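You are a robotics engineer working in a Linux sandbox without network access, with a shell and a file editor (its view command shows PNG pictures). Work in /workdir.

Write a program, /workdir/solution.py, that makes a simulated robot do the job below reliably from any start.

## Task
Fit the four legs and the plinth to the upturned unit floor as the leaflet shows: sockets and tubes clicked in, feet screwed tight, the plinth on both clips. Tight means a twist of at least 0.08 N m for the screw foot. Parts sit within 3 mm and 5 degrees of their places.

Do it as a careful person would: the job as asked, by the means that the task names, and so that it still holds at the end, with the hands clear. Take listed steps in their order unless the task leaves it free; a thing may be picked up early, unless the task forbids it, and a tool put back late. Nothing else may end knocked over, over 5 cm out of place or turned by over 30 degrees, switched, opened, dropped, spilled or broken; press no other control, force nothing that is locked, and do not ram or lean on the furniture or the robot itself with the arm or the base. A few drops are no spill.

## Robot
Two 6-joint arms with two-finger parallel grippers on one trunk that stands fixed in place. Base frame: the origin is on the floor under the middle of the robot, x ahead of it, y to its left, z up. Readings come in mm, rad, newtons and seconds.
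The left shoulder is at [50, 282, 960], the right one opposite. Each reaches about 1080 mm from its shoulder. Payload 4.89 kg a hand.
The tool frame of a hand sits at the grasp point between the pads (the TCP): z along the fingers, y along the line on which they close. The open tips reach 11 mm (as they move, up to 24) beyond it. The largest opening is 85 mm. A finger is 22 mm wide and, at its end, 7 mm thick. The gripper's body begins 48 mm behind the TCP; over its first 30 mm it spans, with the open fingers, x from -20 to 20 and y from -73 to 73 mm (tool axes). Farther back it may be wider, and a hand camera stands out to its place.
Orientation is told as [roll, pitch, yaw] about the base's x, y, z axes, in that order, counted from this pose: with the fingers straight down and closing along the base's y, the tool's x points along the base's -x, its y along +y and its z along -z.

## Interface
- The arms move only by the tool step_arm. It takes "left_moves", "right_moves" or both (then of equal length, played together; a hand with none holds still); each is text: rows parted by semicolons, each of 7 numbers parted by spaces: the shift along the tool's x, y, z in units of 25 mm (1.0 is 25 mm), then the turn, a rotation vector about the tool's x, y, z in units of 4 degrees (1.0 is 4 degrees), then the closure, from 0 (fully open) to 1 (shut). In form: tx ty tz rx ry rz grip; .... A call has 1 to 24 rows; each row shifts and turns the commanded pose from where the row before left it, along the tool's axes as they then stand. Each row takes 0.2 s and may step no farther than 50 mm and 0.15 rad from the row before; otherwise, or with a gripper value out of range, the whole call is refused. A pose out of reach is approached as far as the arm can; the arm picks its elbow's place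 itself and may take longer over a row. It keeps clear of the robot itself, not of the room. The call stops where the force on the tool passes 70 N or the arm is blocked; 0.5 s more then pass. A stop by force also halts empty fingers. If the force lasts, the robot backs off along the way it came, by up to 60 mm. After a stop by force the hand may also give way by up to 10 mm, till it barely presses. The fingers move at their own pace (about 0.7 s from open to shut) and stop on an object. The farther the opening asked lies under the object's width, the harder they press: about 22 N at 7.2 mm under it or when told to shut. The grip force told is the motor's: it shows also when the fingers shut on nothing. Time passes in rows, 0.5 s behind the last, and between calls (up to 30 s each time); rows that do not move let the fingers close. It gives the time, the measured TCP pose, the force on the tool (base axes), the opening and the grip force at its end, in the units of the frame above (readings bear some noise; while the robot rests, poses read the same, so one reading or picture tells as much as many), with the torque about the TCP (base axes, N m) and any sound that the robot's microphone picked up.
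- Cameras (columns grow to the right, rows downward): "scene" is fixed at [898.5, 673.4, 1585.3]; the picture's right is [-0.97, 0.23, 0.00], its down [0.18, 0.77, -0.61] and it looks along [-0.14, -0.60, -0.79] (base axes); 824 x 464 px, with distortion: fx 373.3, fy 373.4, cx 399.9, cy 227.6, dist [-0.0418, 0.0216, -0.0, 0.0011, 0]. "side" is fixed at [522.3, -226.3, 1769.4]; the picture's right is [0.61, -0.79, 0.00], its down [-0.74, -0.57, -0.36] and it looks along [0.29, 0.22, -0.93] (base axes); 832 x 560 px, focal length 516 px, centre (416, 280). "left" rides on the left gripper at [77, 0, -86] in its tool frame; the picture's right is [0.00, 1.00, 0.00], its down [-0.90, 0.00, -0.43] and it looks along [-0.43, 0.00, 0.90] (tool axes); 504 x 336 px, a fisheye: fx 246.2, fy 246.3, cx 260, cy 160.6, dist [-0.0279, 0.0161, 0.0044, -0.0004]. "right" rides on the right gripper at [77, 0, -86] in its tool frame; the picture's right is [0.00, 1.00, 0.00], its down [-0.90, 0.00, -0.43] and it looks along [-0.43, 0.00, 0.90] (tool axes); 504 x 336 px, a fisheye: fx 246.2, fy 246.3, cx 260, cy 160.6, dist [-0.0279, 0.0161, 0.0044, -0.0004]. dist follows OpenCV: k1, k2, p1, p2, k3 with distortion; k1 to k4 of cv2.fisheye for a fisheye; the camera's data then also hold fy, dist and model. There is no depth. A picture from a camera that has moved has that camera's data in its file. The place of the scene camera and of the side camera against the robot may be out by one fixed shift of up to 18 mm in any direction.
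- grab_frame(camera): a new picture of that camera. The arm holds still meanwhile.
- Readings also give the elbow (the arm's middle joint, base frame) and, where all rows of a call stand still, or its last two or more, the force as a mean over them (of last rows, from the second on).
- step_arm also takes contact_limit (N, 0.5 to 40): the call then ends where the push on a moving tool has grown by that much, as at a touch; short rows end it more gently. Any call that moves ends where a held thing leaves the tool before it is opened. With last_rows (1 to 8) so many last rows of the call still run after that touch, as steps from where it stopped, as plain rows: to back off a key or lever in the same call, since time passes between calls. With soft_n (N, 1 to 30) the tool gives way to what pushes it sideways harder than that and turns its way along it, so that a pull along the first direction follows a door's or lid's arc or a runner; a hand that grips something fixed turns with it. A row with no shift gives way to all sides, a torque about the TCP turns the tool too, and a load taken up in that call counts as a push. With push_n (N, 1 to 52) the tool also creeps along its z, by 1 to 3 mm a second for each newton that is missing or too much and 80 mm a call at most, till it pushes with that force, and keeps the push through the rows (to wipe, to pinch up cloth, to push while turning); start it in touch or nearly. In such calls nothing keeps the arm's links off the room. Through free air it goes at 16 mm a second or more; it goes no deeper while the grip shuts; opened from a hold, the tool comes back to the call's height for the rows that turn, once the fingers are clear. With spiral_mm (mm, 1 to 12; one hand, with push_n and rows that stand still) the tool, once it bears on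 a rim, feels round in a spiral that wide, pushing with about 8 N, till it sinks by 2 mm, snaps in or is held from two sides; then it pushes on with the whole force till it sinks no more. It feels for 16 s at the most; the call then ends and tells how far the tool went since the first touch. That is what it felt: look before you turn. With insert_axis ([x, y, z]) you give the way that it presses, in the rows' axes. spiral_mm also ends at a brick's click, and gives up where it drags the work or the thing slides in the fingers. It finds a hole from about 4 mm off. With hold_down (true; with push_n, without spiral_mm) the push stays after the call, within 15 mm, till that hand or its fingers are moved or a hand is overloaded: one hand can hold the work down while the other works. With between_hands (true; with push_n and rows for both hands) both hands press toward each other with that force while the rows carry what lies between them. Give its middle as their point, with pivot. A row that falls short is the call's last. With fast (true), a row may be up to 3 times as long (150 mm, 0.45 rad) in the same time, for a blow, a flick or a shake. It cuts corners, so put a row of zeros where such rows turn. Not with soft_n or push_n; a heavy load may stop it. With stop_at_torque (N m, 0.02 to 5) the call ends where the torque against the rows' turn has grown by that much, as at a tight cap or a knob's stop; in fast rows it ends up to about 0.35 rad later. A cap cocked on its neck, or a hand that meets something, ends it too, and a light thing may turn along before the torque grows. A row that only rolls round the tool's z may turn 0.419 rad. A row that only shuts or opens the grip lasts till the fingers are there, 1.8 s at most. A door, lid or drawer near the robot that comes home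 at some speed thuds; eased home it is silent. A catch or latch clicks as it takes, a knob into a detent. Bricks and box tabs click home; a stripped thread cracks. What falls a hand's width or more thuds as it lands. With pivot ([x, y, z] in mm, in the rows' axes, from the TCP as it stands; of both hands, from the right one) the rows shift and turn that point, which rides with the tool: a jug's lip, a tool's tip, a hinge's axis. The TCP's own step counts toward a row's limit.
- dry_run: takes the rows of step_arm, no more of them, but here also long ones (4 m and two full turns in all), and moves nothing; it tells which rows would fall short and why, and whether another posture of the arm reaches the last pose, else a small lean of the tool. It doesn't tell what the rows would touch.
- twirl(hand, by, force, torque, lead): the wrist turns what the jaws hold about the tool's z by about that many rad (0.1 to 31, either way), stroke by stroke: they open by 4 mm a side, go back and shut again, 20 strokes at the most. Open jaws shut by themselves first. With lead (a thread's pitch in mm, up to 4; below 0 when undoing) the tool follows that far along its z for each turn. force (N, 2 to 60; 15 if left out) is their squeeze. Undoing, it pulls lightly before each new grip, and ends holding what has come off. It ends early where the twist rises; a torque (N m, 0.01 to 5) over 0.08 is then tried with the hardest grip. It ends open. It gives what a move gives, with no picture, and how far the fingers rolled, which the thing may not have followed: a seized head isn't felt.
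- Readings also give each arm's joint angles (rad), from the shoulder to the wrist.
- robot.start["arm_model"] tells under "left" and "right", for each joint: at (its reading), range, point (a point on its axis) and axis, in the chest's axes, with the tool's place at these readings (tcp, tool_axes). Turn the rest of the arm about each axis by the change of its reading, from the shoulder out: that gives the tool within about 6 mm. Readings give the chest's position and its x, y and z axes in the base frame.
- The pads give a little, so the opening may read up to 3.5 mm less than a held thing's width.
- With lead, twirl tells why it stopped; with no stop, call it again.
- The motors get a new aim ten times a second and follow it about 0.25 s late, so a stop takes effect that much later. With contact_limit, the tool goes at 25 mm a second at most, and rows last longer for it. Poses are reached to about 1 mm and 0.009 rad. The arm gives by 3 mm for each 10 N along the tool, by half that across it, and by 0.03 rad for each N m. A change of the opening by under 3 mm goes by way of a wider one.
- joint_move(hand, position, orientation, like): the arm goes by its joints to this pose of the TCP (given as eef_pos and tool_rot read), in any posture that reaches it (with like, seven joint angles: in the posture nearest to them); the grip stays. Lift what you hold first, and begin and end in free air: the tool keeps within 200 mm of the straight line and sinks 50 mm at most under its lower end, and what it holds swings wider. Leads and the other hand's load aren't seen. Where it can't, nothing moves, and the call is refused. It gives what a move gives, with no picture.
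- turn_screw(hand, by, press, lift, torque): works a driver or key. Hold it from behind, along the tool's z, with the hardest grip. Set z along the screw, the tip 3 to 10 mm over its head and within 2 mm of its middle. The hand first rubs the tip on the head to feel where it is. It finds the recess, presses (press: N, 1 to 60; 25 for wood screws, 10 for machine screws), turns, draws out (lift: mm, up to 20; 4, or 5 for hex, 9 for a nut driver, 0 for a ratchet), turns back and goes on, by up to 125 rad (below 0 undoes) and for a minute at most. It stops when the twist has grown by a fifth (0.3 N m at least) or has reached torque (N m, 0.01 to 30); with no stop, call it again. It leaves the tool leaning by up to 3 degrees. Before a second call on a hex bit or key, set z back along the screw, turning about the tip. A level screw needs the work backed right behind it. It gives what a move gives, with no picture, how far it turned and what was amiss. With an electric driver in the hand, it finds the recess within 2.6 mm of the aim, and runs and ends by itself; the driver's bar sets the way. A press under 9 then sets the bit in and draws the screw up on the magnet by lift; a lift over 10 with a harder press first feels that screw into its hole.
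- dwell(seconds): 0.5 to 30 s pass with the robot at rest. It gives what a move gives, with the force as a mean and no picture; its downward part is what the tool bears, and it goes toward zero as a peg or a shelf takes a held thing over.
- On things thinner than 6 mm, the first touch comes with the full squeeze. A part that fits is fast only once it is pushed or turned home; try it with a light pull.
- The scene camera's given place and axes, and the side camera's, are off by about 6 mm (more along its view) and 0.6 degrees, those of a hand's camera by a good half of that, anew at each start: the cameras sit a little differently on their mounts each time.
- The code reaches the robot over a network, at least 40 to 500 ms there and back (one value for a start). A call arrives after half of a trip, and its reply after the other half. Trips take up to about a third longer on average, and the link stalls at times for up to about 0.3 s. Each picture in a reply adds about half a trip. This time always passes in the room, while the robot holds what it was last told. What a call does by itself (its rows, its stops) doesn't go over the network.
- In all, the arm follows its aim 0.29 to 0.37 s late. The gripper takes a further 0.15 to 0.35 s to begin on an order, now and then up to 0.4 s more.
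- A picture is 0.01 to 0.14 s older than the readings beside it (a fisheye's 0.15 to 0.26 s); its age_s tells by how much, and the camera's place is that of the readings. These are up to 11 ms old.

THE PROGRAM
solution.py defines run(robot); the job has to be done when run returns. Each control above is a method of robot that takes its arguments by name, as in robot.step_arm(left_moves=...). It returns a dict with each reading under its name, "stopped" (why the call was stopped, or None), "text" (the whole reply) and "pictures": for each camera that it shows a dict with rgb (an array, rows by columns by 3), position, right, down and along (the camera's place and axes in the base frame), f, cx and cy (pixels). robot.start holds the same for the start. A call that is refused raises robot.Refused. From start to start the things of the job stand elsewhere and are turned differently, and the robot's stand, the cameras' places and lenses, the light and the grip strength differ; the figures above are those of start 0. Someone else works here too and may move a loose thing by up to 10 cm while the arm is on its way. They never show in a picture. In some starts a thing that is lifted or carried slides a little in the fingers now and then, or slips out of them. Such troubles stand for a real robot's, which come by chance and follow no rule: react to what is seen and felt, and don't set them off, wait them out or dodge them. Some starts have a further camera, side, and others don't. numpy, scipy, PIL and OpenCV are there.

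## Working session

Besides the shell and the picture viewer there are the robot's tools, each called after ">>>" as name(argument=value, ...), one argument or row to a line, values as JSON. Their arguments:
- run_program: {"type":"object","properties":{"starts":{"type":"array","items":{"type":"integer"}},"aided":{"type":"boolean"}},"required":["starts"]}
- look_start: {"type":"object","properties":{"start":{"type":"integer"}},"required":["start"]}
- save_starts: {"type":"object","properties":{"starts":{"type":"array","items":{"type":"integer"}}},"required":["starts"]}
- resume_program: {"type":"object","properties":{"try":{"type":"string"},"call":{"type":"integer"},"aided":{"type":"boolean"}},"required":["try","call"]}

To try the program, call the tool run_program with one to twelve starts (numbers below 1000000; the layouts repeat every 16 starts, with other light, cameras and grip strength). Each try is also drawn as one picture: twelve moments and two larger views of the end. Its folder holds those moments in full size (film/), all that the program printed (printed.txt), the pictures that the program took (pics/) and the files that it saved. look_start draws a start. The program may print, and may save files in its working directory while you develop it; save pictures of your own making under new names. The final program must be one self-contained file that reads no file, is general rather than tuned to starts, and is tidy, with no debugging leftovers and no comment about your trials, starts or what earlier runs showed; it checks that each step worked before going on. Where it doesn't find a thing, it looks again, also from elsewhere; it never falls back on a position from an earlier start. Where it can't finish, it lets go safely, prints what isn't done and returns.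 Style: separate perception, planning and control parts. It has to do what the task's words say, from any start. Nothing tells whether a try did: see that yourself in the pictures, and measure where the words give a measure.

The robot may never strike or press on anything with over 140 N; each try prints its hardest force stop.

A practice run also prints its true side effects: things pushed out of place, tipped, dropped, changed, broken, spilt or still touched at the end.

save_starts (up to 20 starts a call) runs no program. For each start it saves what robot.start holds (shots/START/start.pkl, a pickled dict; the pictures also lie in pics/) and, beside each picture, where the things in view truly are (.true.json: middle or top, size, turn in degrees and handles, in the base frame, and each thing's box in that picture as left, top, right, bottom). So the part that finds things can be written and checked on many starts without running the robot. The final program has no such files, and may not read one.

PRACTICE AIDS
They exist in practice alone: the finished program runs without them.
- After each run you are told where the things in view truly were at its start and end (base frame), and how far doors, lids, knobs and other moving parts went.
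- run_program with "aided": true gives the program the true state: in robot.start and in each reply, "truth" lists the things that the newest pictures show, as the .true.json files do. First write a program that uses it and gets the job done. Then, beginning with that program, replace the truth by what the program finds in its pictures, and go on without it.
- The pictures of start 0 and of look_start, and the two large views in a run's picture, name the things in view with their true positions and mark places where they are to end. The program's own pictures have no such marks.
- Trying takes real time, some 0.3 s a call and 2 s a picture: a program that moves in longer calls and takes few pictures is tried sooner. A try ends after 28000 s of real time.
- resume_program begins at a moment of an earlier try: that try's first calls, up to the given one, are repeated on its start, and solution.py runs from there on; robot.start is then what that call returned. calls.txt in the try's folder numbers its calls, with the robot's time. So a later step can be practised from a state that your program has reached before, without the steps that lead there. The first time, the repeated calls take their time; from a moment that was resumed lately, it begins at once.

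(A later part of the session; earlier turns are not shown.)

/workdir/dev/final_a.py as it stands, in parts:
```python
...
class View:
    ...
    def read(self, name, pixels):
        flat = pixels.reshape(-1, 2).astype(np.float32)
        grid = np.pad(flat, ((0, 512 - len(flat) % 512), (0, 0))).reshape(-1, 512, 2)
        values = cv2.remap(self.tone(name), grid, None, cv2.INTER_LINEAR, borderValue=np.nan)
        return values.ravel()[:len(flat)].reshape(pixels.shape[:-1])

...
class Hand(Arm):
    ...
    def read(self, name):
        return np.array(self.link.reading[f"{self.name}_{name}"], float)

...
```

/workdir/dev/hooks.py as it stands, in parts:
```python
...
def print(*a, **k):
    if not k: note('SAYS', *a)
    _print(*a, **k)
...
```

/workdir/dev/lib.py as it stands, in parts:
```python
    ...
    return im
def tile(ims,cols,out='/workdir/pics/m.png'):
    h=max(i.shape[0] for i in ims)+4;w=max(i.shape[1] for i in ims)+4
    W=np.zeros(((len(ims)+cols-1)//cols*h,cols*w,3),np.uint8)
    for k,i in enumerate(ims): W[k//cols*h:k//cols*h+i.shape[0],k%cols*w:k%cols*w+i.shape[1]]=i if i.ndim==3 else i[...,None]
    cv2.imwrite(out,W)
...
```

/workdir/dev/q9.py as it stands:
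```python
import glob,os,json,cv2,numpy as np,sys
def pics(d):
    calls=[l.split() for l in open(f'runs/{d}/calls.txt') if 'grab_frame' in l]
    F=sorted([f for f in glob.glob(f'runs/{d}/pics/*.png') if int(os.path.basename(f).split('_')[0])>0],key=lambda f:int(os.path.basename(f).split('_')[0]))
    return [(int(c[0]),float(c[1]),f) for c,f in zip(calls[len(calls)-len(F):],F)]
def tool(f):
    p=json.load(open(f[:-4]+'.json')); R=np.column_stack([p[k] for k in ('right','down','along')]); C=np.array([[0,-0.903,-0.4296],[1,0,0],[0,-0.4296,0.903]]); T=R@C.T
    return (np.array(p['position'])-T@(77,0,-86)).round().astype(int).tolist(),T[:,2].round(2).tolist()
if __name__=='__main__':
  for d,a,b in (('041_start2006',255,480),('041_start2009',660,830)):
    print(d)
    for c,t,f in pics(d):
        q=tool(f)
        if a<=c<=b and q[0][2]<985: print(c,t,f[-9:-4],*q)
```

```bash
cd /workdir; cat > dev/q10.py <<'E'
exec(open('dev/q9.py').read().split("if __name__")[0])
ims=[]
def add(d,cs):
    P={c:f for c,t,f in pics(d)}
    for c in cs:
        k=min(P,key=lambda x:abs(x-c)); im=cv2.imread(P[k]); im=(255*(im/255.)**.75).astype(np.uint8); cv2.putText(im,f'{d[-4:]} {k}',(5,20),0,.7,(0,0,255),2); ims.append(im); print(d,k,tool(P[k]))
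add('041_start2006',[330,333,379,385,417,478])
P=[c for c,t,f in pics('041_start2009') if c>725][:60]; print(P)
add('041_start2009',[725,P[0],P[1],[c for c in P if c>810][0],[c for c in P if c>810][1],[c for c in P if c>810][2]])
W=np.vstack([np.hstack(ims[i:i+3]) for i in range(0,12,3)]); cv2.imwrite('pics/m.png',W)
E
python dev/q10.py; sed -n '725,740p;810,835p' runs/041_start2009/calls.txt | tr '\n' ';'; echo; sed -n '333,340p;379,392p;449,485p' runs/041_start2006/calls.txt | tr '\n' ';'
```

```text
041_start2006 330 ([895, -205, 894], [0.79, -0.13, -0.6])
041_start2006 333 ([896, -206, 806], [0.79, -0.11, -0.6])
041_start2006 379 ([897, -206, 760], [0.71, -0.14, -0.69])
041_start2006 385 ([862, -110, 915], [-0.05, 0.74, -0.67])
041_start2006 417 ([861, -111, 916], [-0.04, 0.74, -0.67])
041_start2006 478 ([620, -202, 791], [0.71, -0.19, -0.67])
[742, 744, 746, 751, 753, 755, 758, 760, 762, 766, 768, 770, 774, 775, 777, 778, 780, 781, 783, 784, 786, 787, 789, 790, 792, 793, 797, 799, 801, 805, 807, 810, 813, 815, 818, 822, 824, 826, 830, 831, 833, 834, 836, 837, 839, 840, 842, 843, 845, 846, 848, 849, 853, 855, 857, 861, 863, 865, 869, 870]
041_start2009 725 ([1045, -95, 862], [0.5, 0.41, -0.77])
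041_start2009 742 ([974, -241, 990], [0.17, 0.62, -0.77])
041_start2009 744 ([954, -112, 990], [0.39, 0.11, -0.91])
041_start2009 813 ([791, -113, 1026], [-0.13, 0.04, -0.99])
041_start2009 815 ([641, -78, 1030], [0.1, 0.09, -0.99])
041_start2009 818 ([635, 3, 1029], [-0.26, -0.46, -0.85])
725 1493.7 s grab_frame;726 1495.4 s step_arm;727 1496.9 s step_arm;728 1498.2 s step_arm;729 1500.0 s step_arm;730 1502.1 s step_arm;731 1504.0 s step_arm;732 1505.7 s step_arm;733 1507.7 s step_arm;734 1509.6 s step_arm;735 1512.3 s step_arm;736 1513.2 s step_arm;737 1514.8 s step_arm;738 1516.5 s step_arm;739 1517.6 s step_arm;740 1523.4 s step_arm;810 1683.4 s grab_frame;811 1689.3 s step_arm;812 1694.0 s step_arm;813 1694.3 s grab_frame;814 1699.4 s step_arm;815 1699.6 s grab_frame;816 1705.5 s step_arm;817 1707.0 s step_arm;818 1707.3 s grab_frame;819 1712.4 s step_arm;820 1718.1 s step_arm;821 1719.7 s step_arm;822 1719.9 s grab_frame;823 1723.4 s step_arm;824 1723.7 s grab_frame;825 1726.5 s step_arm;826 1726.8 s grab_frame;827 1732.1 s step_arm;828 1733.3 s step_arm;829 1736.0 s step_arm;830 1736.2 s grab_frame;831 1736.6 s grab_frame;832 1739.5 s step_arm;833 1739.8 s grab_frame;834 1740.2 s grab_frame;835 1743.2 s step_arm;
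333 619.6 s grab_frame;334 620.9 s step_arm;335 623.5 s step_arm;336 625.5 s step_arm;337 626.9 s step_arm;338 628.5 s step_arm;339 636.0 s step_arm;340 641.7 s step_arm;379 728.6 s grab_frame;380 730.1 s step_arm;381 732.7 s step_arm;382 738.4 s step_arm;383 743.0 s step_arm;384 744.2 s step_arm;385 744.4 s grab_frame;386 745.9 s step_arm;387 748.1 s step_arm;388 765.5 s step_arm;389 766.9 s step_arm;390 770.7 s step_arm;391 775.0 s step_arm;392 775.1 s grab_frame;449 907.5 s grab_frame;450 909.1 s step_arm;451 910.5 s step_arm;452 928.2 s step_arm;453 929.6 s step_arm;454 932.7 s step_arm;455 937.0 s step_arm;456 937.1 s grab_frame;457 941.0 s step_arm;458 941.1 s grab_frame;459 944.8 s step_arm;460 945.0 s grab_frame;461 948.0 s step_arm;462 948.2 s grab_frame;463 951.7 s step_arm;464 951.8 s grab_frame;465 957.8 s step_arm;466 960.2 s step_arm;467 960.4 s grab_frame;468 963.9 s step_arm;469 964.0 s grab_frame;470 967.1 s step_arm;471 967.2 s grab_frame;472 970.7 s step_arm;473 970.8 s grab_frame;474 975.1 s step_arm;475 975.3 s grab_frame;476 981.1 s step_arm;477 982.4 s step_arm;478 982.5 s grab_frame;479 985.0 s step_arm;480 986.6 s step_arm;481 988.0 s step_arm;482 989.4 s step_arm;483 990.8 s step_arm;484 999.5 s step_arm;485 1005.1 s step_arm;
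```

View /workdir/pics/m.png

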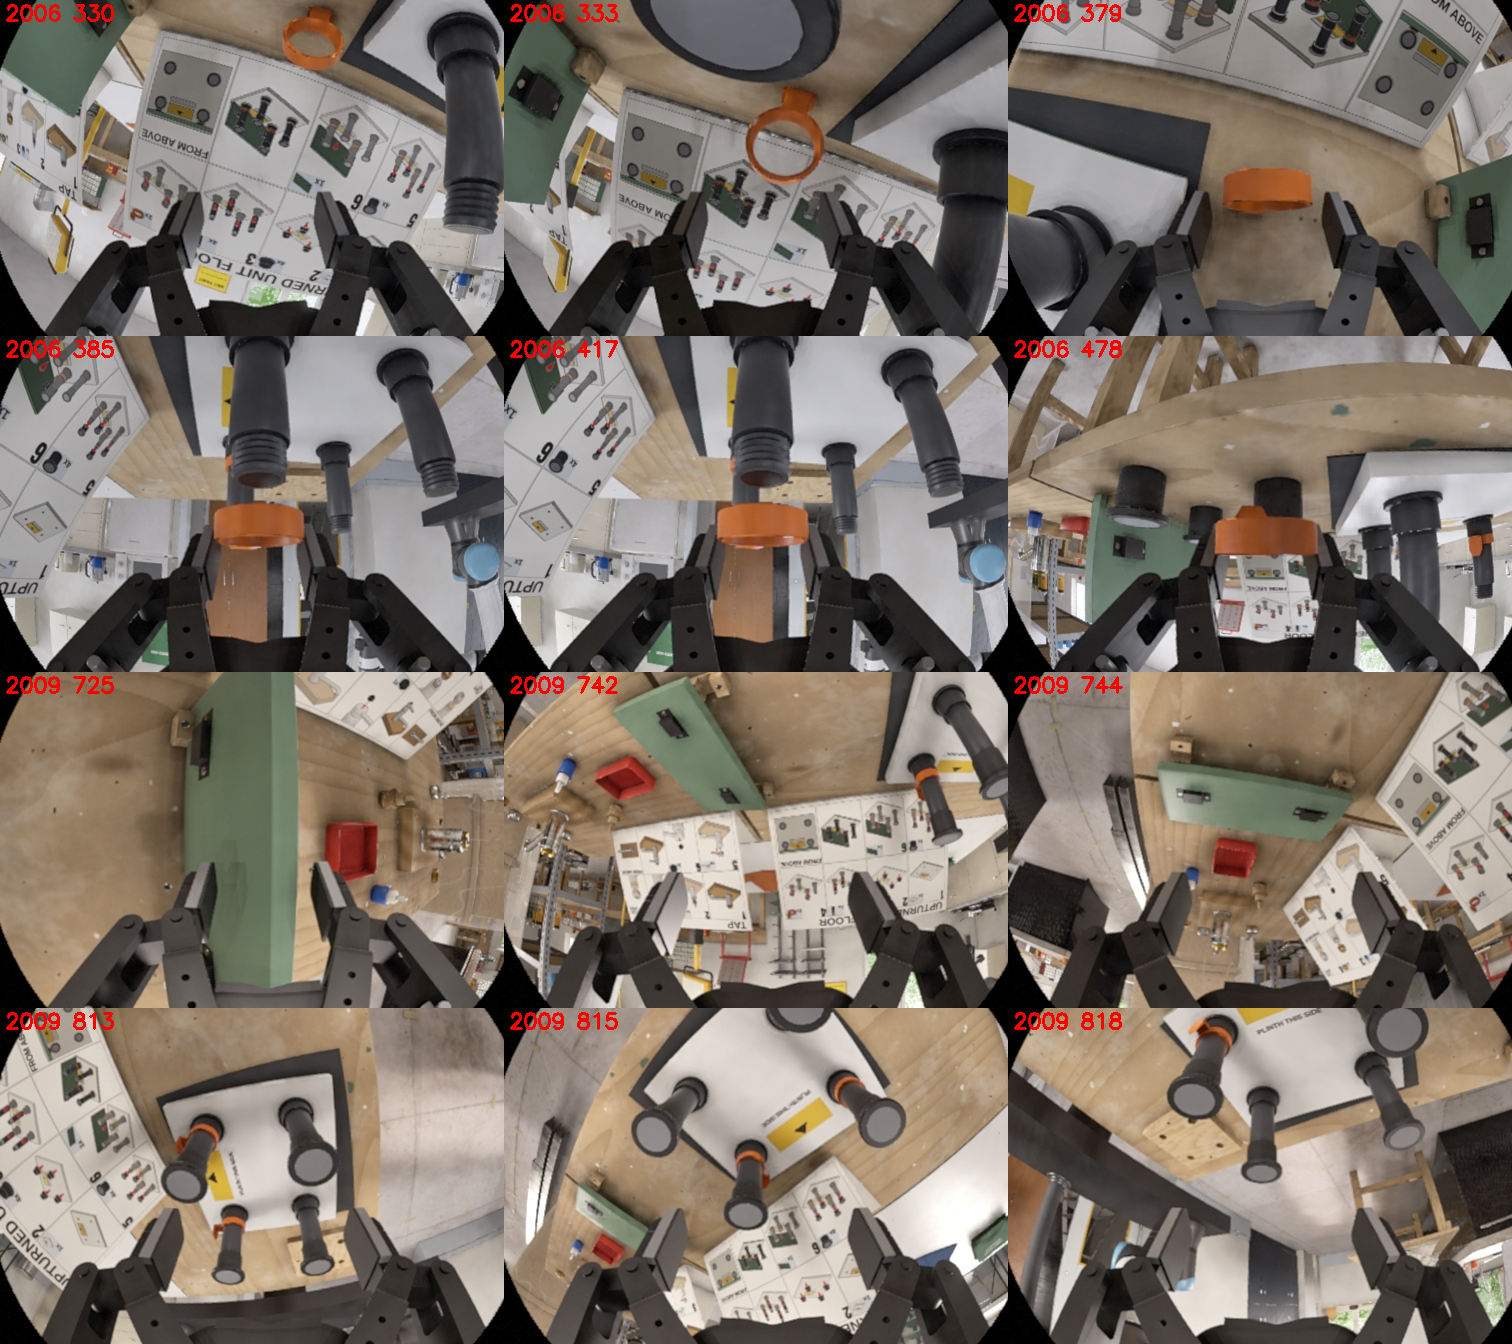

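>>> run_program(
  starts=[2019,2020,2021,2022,2023,2024,2025,2026,2027,2028],
  aided=false,
)

```text
start 2019: the program ran to its end; ended at 1532 s after 775 calls; force stops 0; side effects: none; picture: runs/042_start2019/film.png
truly, at the start (base frame, mm): unit floor panel middle [714.0, -29.0, 731.0], turned -88.0 degrees; plinth clip middle [822.0, -276.0, 735.0], turned 68.0 degrees; plinth clip middle [780.0, -387.0, 735.0], turned -106.0 degrees; sage plinth middle [710.0, -451.0, 796.0], turned -180.0 degrees; leg socket middle [593.0, 367.0, 741.0], turned -108.0 degrees; leg socket middle [595.0, 205.0, 747.0], turned -90.0 degrees; leg socket middle [689.0, 374.0, 741.0], turned -154.0 degrees; leg socket middle [739.0, 252.0, 741.0], turned -98.0 degrees; leg tube middle [945.0, 113.0, 782.0], turned -155.0 degrees; leg tube middle [767.0, 322.0, 782.0], turned 5.0 degrees; leg tube middle [821.0, 195.0, 782.0], turned -46.0 degrees; leg tube middle [931.0, 355.0, 782.0], turned -171.0 degrees; screw foot middle [681.0, -290.0, 741.0], turned -114.0 degrees; screw foot middle [575.0, -293.0, 741.0], turned -13.0 degrees; screw foot middle [527.0, -212.0, 741.0], turned -83.0 degrees; screw foot middle [691.0, -382.0, 741.0], turned -74.0 degrees
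truly, at the end (base frame, mm): unit floor panel middle [713.0, -28.0, 731.0], turned -88.0 degrees; plinth clip middle [788.0, 70.0, 785.0], turned -88.0 degrees; plinth clip middle [795.0, -120.0, 785.0], turned -87.0 degrees; sage plinth middle [826.0, -23.0, 810.0], turned -88.0 degrees; leg socket middle [789.0, -121.0, 749.0], turned 72.0 degrees; leg socket middle [781.0, 69.0, 749.0], turned 131.0 degrees; leg socket middle [645.0, -126.0, 749.0], turned 123.0 degrees; leg socket middle [638.0, 64.0, 749.0], turned -144.0 degrees; leg tube middle [638.0, 64.0, 808.0], turned 153.0 degrees; leg tube middle [789.0, -121.0, 808.0], turned -154.0 degrees; leg tube middle [781.0, 69.0, 808.0], turned 178.0 degrees; leg tube middle [645.0, -126.0, 808.0], turned 106.0 degrees; screw foot middle [645.0, -126.0, 869.0], turned -136.0 degrees; screw foot middle [781.0, 69.0, 869.0], turned -105.0 degrees; screw foot middle [789.0, -121.0, 869.0], turned 149.0 degrees; screw foot middle [638.0, 64.0, 869.0], turned -72.0 degrees
Setback: the part slipped out of the fingers
Setback: things round the foot are no longer as they were
Done: the four legs and the plinth are fitted.

start 2020: the program ran to its end; ended at 1614 s after 807 calls; force stops 0; side effects: none; picture: runs/042_start2020/film.png
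truly, at the start (base frame, mm): unit floor panel middle [817.0, 153.0, 731.0], turned -89.0 degrees; plinth clip middle [885.0, -57.0, 735.0], turned -98.0 degrees; plinth clip middle [837.0, -164.0, 735.0], turned 133.0 degrees; sage plinth middle [810.0, -251.0, 796.0], turned -180.0 degrees; leg socket middle [841.0, 503.0, 741.0], turned -92.0 degrees; leg socket middle [632.0, 352.0, 741.0], turned -100.0 degrees; leg socket middle [894.0, 369.0, 741.0], turned -103.0 degrees; leg socket middle [1028.0, 393.0, 741.0], turned 86.0 degrees; leg tube middle [1005.0, 199.0, 782.0], turned 11.0 degrees; leg tube middle [1029.0, 497.0, 782.0], turned 37.0 degrees; leg tube middle [756.0, 584.0, 782.0], turned 113.0 degrees; leg tube middle [830.0, 576.0, 782.0], turned 166.0 degrees; screw foot middle [616.0, 177.0, 741.0], turned -140.0 degrees; screw foot middle [637.0, -163.0, 741.0], turned -166.0 degrees; screw foot middle [761.0, -56.0, 741.0], turned -163.0 degrees; screw foot middle [633.0, -52.0, 741.0], turned -180.0 degrees
truly, at the end (base frame, mm): unit floor panel middle [788.0, 165.0, 731.0], turned -106.0 degrees; plinth clip middle [837.0, 52.0, 785.0], turned -106.0 degrees; plinth clip middle [890.0, 234.0, 785.0], turned -106.0 degrees; sage plinth middle [896.0, 133.0, 810.0], turned -106.0 degrees; leg socket middle [746.0, 277.0, 749.0], turned 174.0 degrees; leg socket middle [884.0, 236.0, 749.0], turned 0.0 degrees; leg socket middle [830.0, 54.0, 749.0], turned 90.0 degrees; leg socket middle [692.0, 94.0, 749.0], turned 16.0 degrees; leg tube middle [746.0, 277.0, 808.0], turned -33.0 degrees; leg tube middle [692.0, 94.0, 808.0], turned -27.0 degrees; leg tube middle [830.0, 54.0, 808.0], turned -59.0 degrees; leg tube middle [884.0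, 236.0, 808.0], turned -97.0 degrees; screw foot middle [830.0, 54.0, 869.0], turned 89.0 degrees; screw foot middle [692.0, 94.0, 869.0], turned 176.0 degrees; screw foot middle [746.0, 277.0, 869.0], turned 179.0 degrees; screw foot middle [884.0, 236.0, 869.0], turned -30.0 degrees
Done: the four legs and the plinth are fitted.

start 2021: the program ran to its end; ended at 1374 s after 713 calls; force stops 0; side effects: none; picture: runs/042_start2021/film.png
truly, at the start (base frame, mm): unit floor panel middle [760.0, 0.0, 731.0], turned -90.0 degrees; plinth clip middle [605.0, -315.0, 735.0], turned -167.0 degrees; plinth clip middle [904.0, -338.0, 735.0], turned -91.0 degrees; sage plinth middle [760.0, -401.0, 796.0], turned -180.0 degrees; leg socket middle [996.0, 174.0, 741.0], turned 87.0 degrees; leg socket middle [725.0, 406.0, 741.0], turned -122.0 degrees; leg socket middle [986.0, 346.0, 741.0], turned -176.0 degrees; leg socket middle [899.0, 301.0, 741.0], turned -95.0 degrees; leg tube middle [572.0, 210.0, 782.0], turned 113.0 degrees; leg tube middle [830.0, 214.0, 782.0], turned 19.0 degrees; leg tube middle [1044.0, 428.0, 782.0], turned -91.0 degrees; leg tube middle [838.0, 403.0, 782.0], turned 81.0 degrees; screw foot middle [602.0, -201.0, 741.0], turned -100.0 degrees; screw foot middle [720.0, -296.0, 741.0], turned 155.0 degrees; screw foot middle [705.0, -204.0, 741.0], turned 174.0 degrees; screw foot middle [872.0, -254.0, 741.0], turned -127.0 degrees
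truly, at the end (base frame, mm): unit floor panel middle [760.0, 0.0, 731.0], turned -90.0 degrees; plinth clip middle [838.0, 95.0, 785.0], turned -90.0 degrees; plinth clip middle [838.0, -95.0, 785.0], turned -90.0 degrees; sage plinth middle [872.0, 0.0, 810.0], turned -90.0 degrees; leg socket middle [687.0, -95.0, 749.0], turned 23.0 degrees; leg socket middle [831.0, -95.0, 749.0], turned 5.0 degrees; leg socket middle [688.0, 95.0, 749.0], turned 122.0 degrees; leg socket middle [832.0, 95.0, 749.0], turned -63.0 degrees; leg tube middle [832.0, 95.0, 808.0], turned 150.0 degrees; leg tube middle [688.0, 95.0, 808.0], turned -30.0 degrees; leg tube middle [687.0, -95.0, 808.0], turned -167.0 degrees; leg tube middle [831.0, -95.0, 808.0], turned -85.0 degrees; screw foot middle [832.0, 95.0, 869.0], turned -24.0 degrees; screw foot middle [831.0, -95.0, 869.0], turned 39.0 degrees; screw foot middle [688.0, 95.0, 869.0], turned 156.0 degrees; screw foot middle [687.0, -95.0, 869.0], turned -151.0 degrees
Done: the four legs and the plinth are fitted.

start 2022: the program ran to its end; ended at 1401 s after 740 calls; force stops 0; side effects: none; picture: runs/042_start2022/film.png
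truly, at the start (base frame, mm): unit floor panel middle [810.0, 0.0, 731.0], turned -90.0 degrees; plinth clip middle [927.0, -207.0, 735.0], turned -118.0 degrees; plinth clip middle [917.0, -335.0, 735.0], turned 87.0 degrees; sage plinth middle [810.0, -401.0, 796.0], turned -180.0 degrees; leg socket middle [625.0, 358.0, 741.0], turned -21.0 degrees; leg socket middle [695.0, 255.0, 747.0], turned -90.0 degrees; leg socket middle [910.0, 297.0, 741.0], turned 141.0 degrees; leg socket middle [919.0, 406.0, 741.0], turned -28.0 degrees; leg tube middle [619.0, 191.0, 782.0], turned -12.0 degrees; leg tube middle [722.0, 429.0, 782.0], turned -104.0 degrees; leg tube middle [771.0, 190.0, 782.0], turned 60.0 degrees; leg tube middle [996.0, 320.0, 782.0], turned 95.0 degrees; screw foot middle [705.0, -215.0, 741.0], turned -90.0 degrees; screw foot middle [646.0, -318.0, 741.0], turned -117.0 degrees; screw foot middle [821.0, -236.0, 741.0], turned -154.0 degrees; screw foot middle [769.0, -322.0, 741.0], turned 98.0 degrees
truly, at the end (base frame, mm): unit floor panel middle [795.0, 3.0, 731.0], turned -94.0 degrees; plinth clip middle [879.0, 93.0, 785.0], turned -93.0 degrees; plinth clip middle [867.0, -97.0, 785.0], turned -94.0 degrees; sage plinth middle [907.0, -4.0, 810.0], turned -94.0 degrees; leg socket middle [717.0, -87.0, 749.0], turned -149.0 degrees; leg socket middle [872.0, 93.0, 749.0], turned -135.0 degrees; leg socket middle [729.0, 102.0, 749.0], turned 81.0 degrees; leg socket middle [861.0, -96.0, 749.0], turned 100.0 degrees; leg tube middle [872.0, 93.0, 808.0], turned -48.0 degrees; leg tube middle [729.0, 102.0, 808.0], turned -173.0 degrees; leg tube middle [861.0, -96.0, 808.0], turned -158.0 degrees; leg tube middle [717.0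, -87.0, 808.0], turned 29.0 degrees; screw foot middle [872.0, 93.0, 869.0], turned -98.0 degrees; screw foot middle [861.0, -96.0, 869.0], turned 65.0 degrees; screw foot middle [717.0, -87.0, 869.0], turned 177.0 degrees; screw foot middle [729.0, 102.0, 869.0], turned 92.0 degrees
Done: the four legs and the plinth are fitted.

start 2023: the program ran to its end; ended at 1525 s after 731 calls; force stops 0; side effects: none; picture: runs/042_start2023/film.png
truly, at the start (base frame, mm): unit floor panel middle [760.0, 0.0, 731.0], turned -90.0 degrees; plinth clip middle [877.0, -236.0, 735.0], turned 179.0 degrees; plinth clip middle [851.0, -323.0, 735.0], turned -88.0 degrees; sage plinth middle [760.0, -401.0, 796.0], turned -180.0 degrees; leg socket middle [573.0, 406.0, 741.0], turned 154.0 degrees; leg socket middle [588.0, 206.0, 742.0], turned 37.0 degrees; leg socket middle [754.0, 405.0, 741.0], turned 0.0 degrees; leg socket middle [794.0, 283.0, 741.0], turned -61.0 degrees; leg tube middle [910.0, 196.0, 782.0], turned 79.0 degrees; leg tube middle [844.0, 424.0, 782.0], turned -97.0 degrees; leg tube middle [870.0, 333.0, 782.0], turned 88.0 degrees; leg tube middle [954.0, 344.0, 782.0], turned -175.0 degrees; screw foot middle [626.0, -196.0, 741.0], turned -103.0 degrees; screw foot middle [664.0, -285.0, 741.0], turned -3.0 degrees; screw foot middle [793.0, -213.0, 741.0], turned -136.0 degrees; screw foot middle [765.0, -318.0, 741.0], turned -97.0 degrees
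truly, at the end (base frame, mm): unit floor panel middle [759.0, 1.0, 731.0], turned -90.0 degrees; plinth clip middle [837.0, -94.0, 785.0], turned -90.0 degrees; plinth clip middle [838.0, 95.0, 785.0], turned -90.0 degrees; sage plinth middle [871.0, 1.0, 810.0], turned -90.0 degrees; leg socket middle [831.0, 96.0, 749.0], turned -39.0 degrees; leg socket middle [831.0, -94.0, 749.0], turned -124.0 degrees; leg socket middle [687.0, -94.0, 749.0], turned -117.0 degrees; leg socket middle [687.0, 96.0, 749.0], turned 134.0 degrees; leg tube middle [687.0, 96.0, 808.0], turned -77.0 degrees; leg tube middle [831.0, 96.0, 808.0], turned 69.0 degrees; leg tube middle [831.0, -94.0, 808.0], turned -71.0 degrees; leg tube middle [687.0, -94.0, 808.0], turned 108.0 degrees; screw foot middle [831.0, 96.0, 869.0], turned 110.0 degrees; screw foot middle [830.0, -94.0, 869.0], turned -120.0 degrees; screw foot middle [687.0, -94.0, 869.0], turned -168.0 degrees; screw foot middle [687.0, 96.0, 869.0], turned 144.0 degrees
Done: the four legs and the plinth are fitted.

start 2024: the program ran to its end; ended at 2096 s after 912 calls; force stops 0; side effects: none; picture: runs/042_start2024/film.png
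truly, at the start (base frame, mm): unit floor panel middle [818.0, -28.0, 731.0], turned -84.0 degrees; plinth clip middle [911.0, -281.0, 735.0], turned -129.0 degrees; plinth clip middle [927.0, -365.0, 735.0], turned -82.0 degrees; sage plinth middle [810.0, -451.0, 796.0], turned -180.0 degrees; leg socket middle [655.0, 363.0, 741.0], turned -78.0 degrees; leg socket middle [695.0, 205.0, 747.0], turned -90.0 degrees; leg socket middle [785.0, 390.0, 741.0], turned 117.0 degrees; leg socket middle [1031.0, 164.0, 741.0], turned -149.0 degrees; leg tube middle [613.0, -11.0, 782.0], turned -102.0 degrees; leg tube middle [868.0, 179.0, 782.0], turned 23.0 degrees; leg tube middle [887.0, 310.0, 782.0], turned 171.0 degrees; leg tube middle [1085.0, 256.0, 782.0], turned -70.0 degrees; screw foot middle [799.0, -263.0, 741.0], turned 92.0 degrees; screw foot middle [719.0, -317.0, 741.0], turned 12.0 degrees; screw foot middle [616.0, -253.0, 741.0], turned -118.0 degrees; screw foot middle [820.0, -343.0, 741.0], turned -99.0 degrees
truly, at the end (base frame, mm): unit floor panel middle [796.0, -25.0, 731.0], turned -91.0 degrees; plinth clip middle [876.0, 68.0, 785.0], turned -90.0 degrees; plinth clip middle [873.0, -121.0, 785.0], turned -91.0 degrees; sage plinth middle [909.0, -26.0, 810.0], turned -91.0 degrees; leg socket middle [870.0, 69.0, 749.0], turned -119.0 degrees; leg socket middle [867.0, -121.0, 749.0], turned 112.0 degrees; leg socket middle [723.0, -119.0, 749.0], turned 35.0 degrees; leg socket middle [726.0, 71.0, 749.0], turned 167.0 degrees; leg tube middle [867.0, -121.0, 808.0], turned 123.0 degrees; leg tube middle [723.0, -119.0, 808.0], turned -37.0 degrees; leg tube middle [870.0, 69.0, 808.0], turned 140.0 degrees; leg tube middle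 [726.0, 71.0, 808.0], turned -125.0 degrees; screw foot middle [723.0, -119.0, 869.0], turned 67.0 degrees; screw foot middle [870.0, 69.0, 869.0], turned 21.0 degrees; screw foot middle [867.0, -121.0, 869.0], turned 145.0 degrees; screw foot middle [726.0, 71.0, 869.0], turned -110.0 degrees
Setback: the part slipped out of the fingers
Setback: the plinth is not to be seen in the hand
Setback: the plinth is not to be seen in the hand
Setback: the plinth is not to be seen in the hand
Setback: the plinth is no longer between the fingers
Setback: the part slipped out of the fingers
Done: the four legs and the plinth are fitted.

start 2025: the program ran to its end; ended at 1612 s after 724 calls; force stops 0; side effects: none; picture: runs/042_start2025/film.png
truly, at the start (base frame, mm): unit floor panel middle [645.0, -73.0, 731.0], turned -5.0 degrees; plinth clip middle [855.0, 23.0, 735.0], turned 3.0 degrees; plinth clip middle [992.0, -92.0, 735.0], turned -79.0 degrees; sage plinth middle [1051.0, -90.0, 796.0], turned -90.0 degrees; leg socket middle [310.0, -15.0, 741.0], turned 177.0 degrees; leg socket middle [404.0, -263.0, 741.0], turned 11.0 degrees; leg socket middle [334.0, 90.0, 741.0], turned 177.0 degrees; leg socket middle [429.0, 85.0, 741.0], turned 0.0 degrees; leg tube middle [420.0, -36.0, 782.0], turned -10.0 degrees; leg tube middle [269.0, 173.0, 782.0], turned 19.0 degrees; leg tube middle [218.0, -232.0, 782.0], turned 15.0 degrees; leg tube middle [410.0, 155.0, 782.0], turned 25.0 degrees; screw foot middle [870.0, -227.0, 741.0], turned 121.0 degrees; screw foot middle [970.0, -205.0, 741.0], turned -52.0 degrees; screw foot middle [854.0, -141.0, 741.0], turned -5.0 degrees; screw foot middle [867.0, -60.0, 741.0], turned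 -14.0 degrees
truly, at the end (base frame, mm): unit floor panel middle [644.0, -72.0, 731.0], turned -5.0 degrees; plinth clip middle [556.0, 14.0, 785.0], turned -5.0 degrees; plinth clip middle [745.0, -2.0, 785.0], turned -5.0 degrees; sage plinth middle [653.0, 40.0, 810.0], turned -5.0 degrees; leg socket middle [733.0, -152.0, 749.0], turned 103.0 degrees; leg socket middle [544.0, -136.0, 749.0], turned -40.0 degrees; leg socket middle [745.0, -8.0, 749.0], turned -64.0 degrees; leg socket middle [555.0, 7.0, 749.0], turned -119.0 degrees; leg tube middle [544.0, -136.0, 808.0], turned -162.0 degrees; leg tube middle [745.0, -8.0, 808.0], turned 129.0 degrees; leg tube middle [733.0, -152.0, 808.0], turned -31.0 degrees; leg tube middle [555.0, 7.0, 808.0], turned -102.0 degrees; screw foot middle [745.0, -8.0, 869.0], turned -115.0 degrees; screw foot middle [545.0, -136.0, 870.0], turned -171.0 degrees; screw foot middle [733.0, -152.0, 869.0], turned -41.0 degrees; screw foot middle [555.0, 7.0, 869.0], turned -125.0 degrees
Done: the four legs and the plinth are fitted.

start 2026: the program ran to its end; ended at 1598 s after 842 calls; force stops 0; side effects: none; picture: runs/042_start2026/film.png
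truly, at the start (base frame, mm): unit floor panel middle [810.0, 50.0, 731.0], turned -90.0 degrees; plinth clip middle [635.0, -185.0, 735.0], turned 55.0 degrees; plinth clip middle [877.0, -256.0, 735.0], turned -60.0 degrees; sage plinth middle [810.0, -351.0, 796.0], turned -180.0 degrees; leg socket middle [641.0, 391.0, 741.0], turned 83.0 degrees; leg socket middle [640.0, 278.0, 741.0], turned -37.0 degrees; leg socket middle [810.0, 247.0, 741.0], turned -31.0 degrees; leg socket middle [998.0, 240.0, 741.0], turned -74.0 degrees; leg tube middle [751.0, 486.0, 782.0], turned 10.0 degrees; leg tube middle [892.0, 286.0, 782.0], turned -62.0 degrees; leg tube middle [1038.0, 158.0, 782.0], turned -7.0 degrees; leg tube middle [962.0, 452.0, 782.0], turned 48.0 degrees; screw foot middle [629.0, -62.0, 741.0], turned 93.0 degrees; screw foot middle [712.0, -279.0, 741.0], turned -121.0 degrees; screw foot middle [738.0, -169.0, 741.0], turned 133.0 degrees; screw foot middle [898.0, -165.0, 741.0], turned -92.0 degrees
truly, at the end (base frame, mm): unit floor panel middle [814.0, 38.0, 731.0], turned -98.0 degrees; plinth clip middle [905.0, 121.0, 785.0], turned -98.0 degrees; plinth clip middle [879.0, -67.0, 785.0], turned -98.0 degrees; sage plinth middle [926.0, 24.0, 810.0], turned -98.0 degrees; leg socket middle [898.0, 122.0, 749.0], turned -23.0 degrees; leg socket middle [872.0, -66.0, 749.0], turned -55.0 degrees; leg socket middle [756.0, 142.0, 749.0], turned -88.0 degrees; leg socket middle [730.0, -46.0, 749.0], turned -141.0 degrees; leg tube middle [898.0, 122.0, 808.0], turned 174.0 degrees; leg tube middle [872.0, -66.0, 808.0], turned 149.0 degrees; leg tube middle [730.0, -46.0, 808.0], turned -46.0 degrees; leg tube middle [756.0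, 142.0, 808.0], turned -16.0 degrees; screw foot middle [898.0, 122.0, 869.0], turned -48.0 degrees; screw foot middle [756.0, 142.0, 869.0], turned -108.0 degrees; screw foot middle [872.0, -66.0, 869.0], turned 18.0 degrees; screw foot middle [730.0, -46.0, 869.0], turned -124.0 degrees
Done: the four legs and the plinth are fitted.

start 2027: the program ran to its end; ended at 1574 s after 771 calls; force stops 0; side effects: none; picture: runs/042_start2027/film.png
truly, at the start (base frame, mm): unit floor panel middle [779.0, -14.0, 731.0], turned -90.0 degrees; plinth clip middle [877.0, -225.0, 735.0], turned 89.0 degrees; plinth clip middle [798.0, -337.0, 735.0], turned 179.0 degrees; sage plinth middle [810.0, -401.0, 796.0], turned -180.0 degrees; leg socket middle [789.0, 197.0, 741.0], turned 103.0 degrees; leg socket middle [693.0, 199.0, 741.0], turned 168.0 degrees; leg socket middle [909.0, 441.0, 741.0], turned -131.0 degrees; leg socket middle [855.0, 326.0, 741.0], turned -89.0 degrees; leg tube middle [980.0, 43.0, 784.0], turned -5.0 degrees; leg tube middle [883.0, 188.0, 782.0], turned -179.0 degrees; leg tube middle [992.0, 147.0, 782.0], turned 49.0 degrees; leg tube middle [949.0, 217.0, 782.0], turned -89.0 degrees; screw foot middle [690.0, -209.0, 741.0], turned -90.0 degrees; screw foot middle [668.0, -310.0, 741.0], turned 37.0 degrees; screw foot middle [938.0, -341.0, 741.0], turned -83.0 degrees; screw foot middle [801.0, -259.0, 741.0], turned -175.0 degrees
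truly, at the end (base frame, mm): unit floor panel middle [779.0, -13.0, 731.0], turned -90.0 degrees; plinth clip middle [858.0, -108.0, 785.0], turned -90.0 degrees; plinth clip middle [857.0, 83.0, 785.0], turned -90.0 degrees; sage plinth middle [891.0, -11.0, 810.0], turned -90.0 degrees; leg socket middle [706.0, 81.0, 749.0], turned 91.0 degrees; leg socket middle [852.0, -108.0, 749.0], turned 105.0 degrees; leg socket middle [850.0, 82.0, 749.0], turned -174.0 degrees; leg socket middle [708.0, -109.0, 749.0], turned -146.0 degrees; leg tube middle [706.0, 81.0, 808.0], turned -22.0 degrees; leg tube middle [852.0, -108.0, 808.0], turned 25.0 degrees; leg tube middle [708.0, -109.0, 808.0], turned -8.0 degrees; leg tube middle [850.0, 82.0, 808.0], turned -116.0 degrees; screw foot middle [850.0, 82.0, 869.0], turned -85.0 degrees; screw foot middle [852.0, -108.0, 869.0], turned -83.0 degrees; screw foot middle [706.0, 81.0, 869.0], turned -61.0 degrees; screw foot middle [708.0, -109.0, 869.0], turned 160.0 degrees
Setback: the part slipped out of the fingers
Done: the four legs and the plinth are fitted.

start 2028: the program ran to its end; ended at 1502 s after 745 calls; force stops 0; side effects: none; picture: runs/042_start2028/film.png
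truly, at the start (base frame, mm): unit floor panel middle [810.0, 0.0, 731.0], turned -90.0 degrees; plinth clip middle [880.0, -206.0, 735.0], turned -84.0 degrees; plinth clip middle [614.0, -134.0, 735.0], turned 13.0 degrees; sage plinth middle [810.0, -401.0, 796.0], turned -180.0 degrees; leg socket middle [884.0, 343.0, 741.0], turned -122.0 degrees; leg socket middle [818.0, 440.0, 741.0], turned 144.0 degrees; leg socket middle [897.0, 251.0, 741.0], turned 104.0 degrees; leg socket middle [785.0, 255.0, 747.0], turned -90.0 degrees; leg tube middle [1000.0, 167.0, 782.0], turned -34.0 degrees; leg tube middle [671.0, 421.0, 782.0], turned 127.0 degrees; leg tube middle [995.0, 41.0, 782.0], turned 39.0 degrees; leg tube middle [918.0, 427.0, 782.0], turned -19.0 degrees; screw foot middle [727.0, -235.0, 741.0], turned 118.0 degrees; screw foot middle [627.0, -263.0, 741.0], turned 82.0 degrees; screw foot middle [753.0, -340.0, 741.0], turned 172.0 degrees; screw foot middle [884.0, -297.0, 741.0], turned -19.0 degrees
truly, at the end (base frame, mm): unit floor panel middle [798.0, -4.0, 731.0], turned -94.0 degrees; plinth clip middle [869.0, -105.0, 785.0], turned -94.0 degrees; plinth clip middle [884.0, 85.0, 785.0], turned -94.0 degrees; sage plinth middle [910.0, -12.0, 810.0], turned -94.0 degrees; leg socket middle [863.0, -104.0, 749.0], turned 78.0 degrees; leg socket middle [734.0, 96.0, 749.0], turned 74.0 degrees; leg socket middle [719.0, -93.0, 749.0], turned 34.0 degrees; leg socket middle [877.0, 85.0, 749.0], turned 130.0 degrees; leg tube middle [734.0, 96.0, 808.0], turned -79.0 degrees; leg tube middle [877.0, 85.0, 808.0], turned -22.0 degrees; leg tube middle [719.0, -93.0, 808.0], turned -4.0 degrees; leg tube middle [863.0, -104.0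, 808.0], turned 178.0 degrees; screw foot middle [863.0, -104.0, 869.0], turned 0.0 degrees; screw foot middle [877.0, 85.0, 869.0], turned -17.0 degrees; screw foot middle [719.0, -93.0, 869.0], turned -177.0 degrees; screw foot middle [734.0, 96.0, 869.0], turned -31.0 degrees
Done: the four legs and the plinth are fitted.
```

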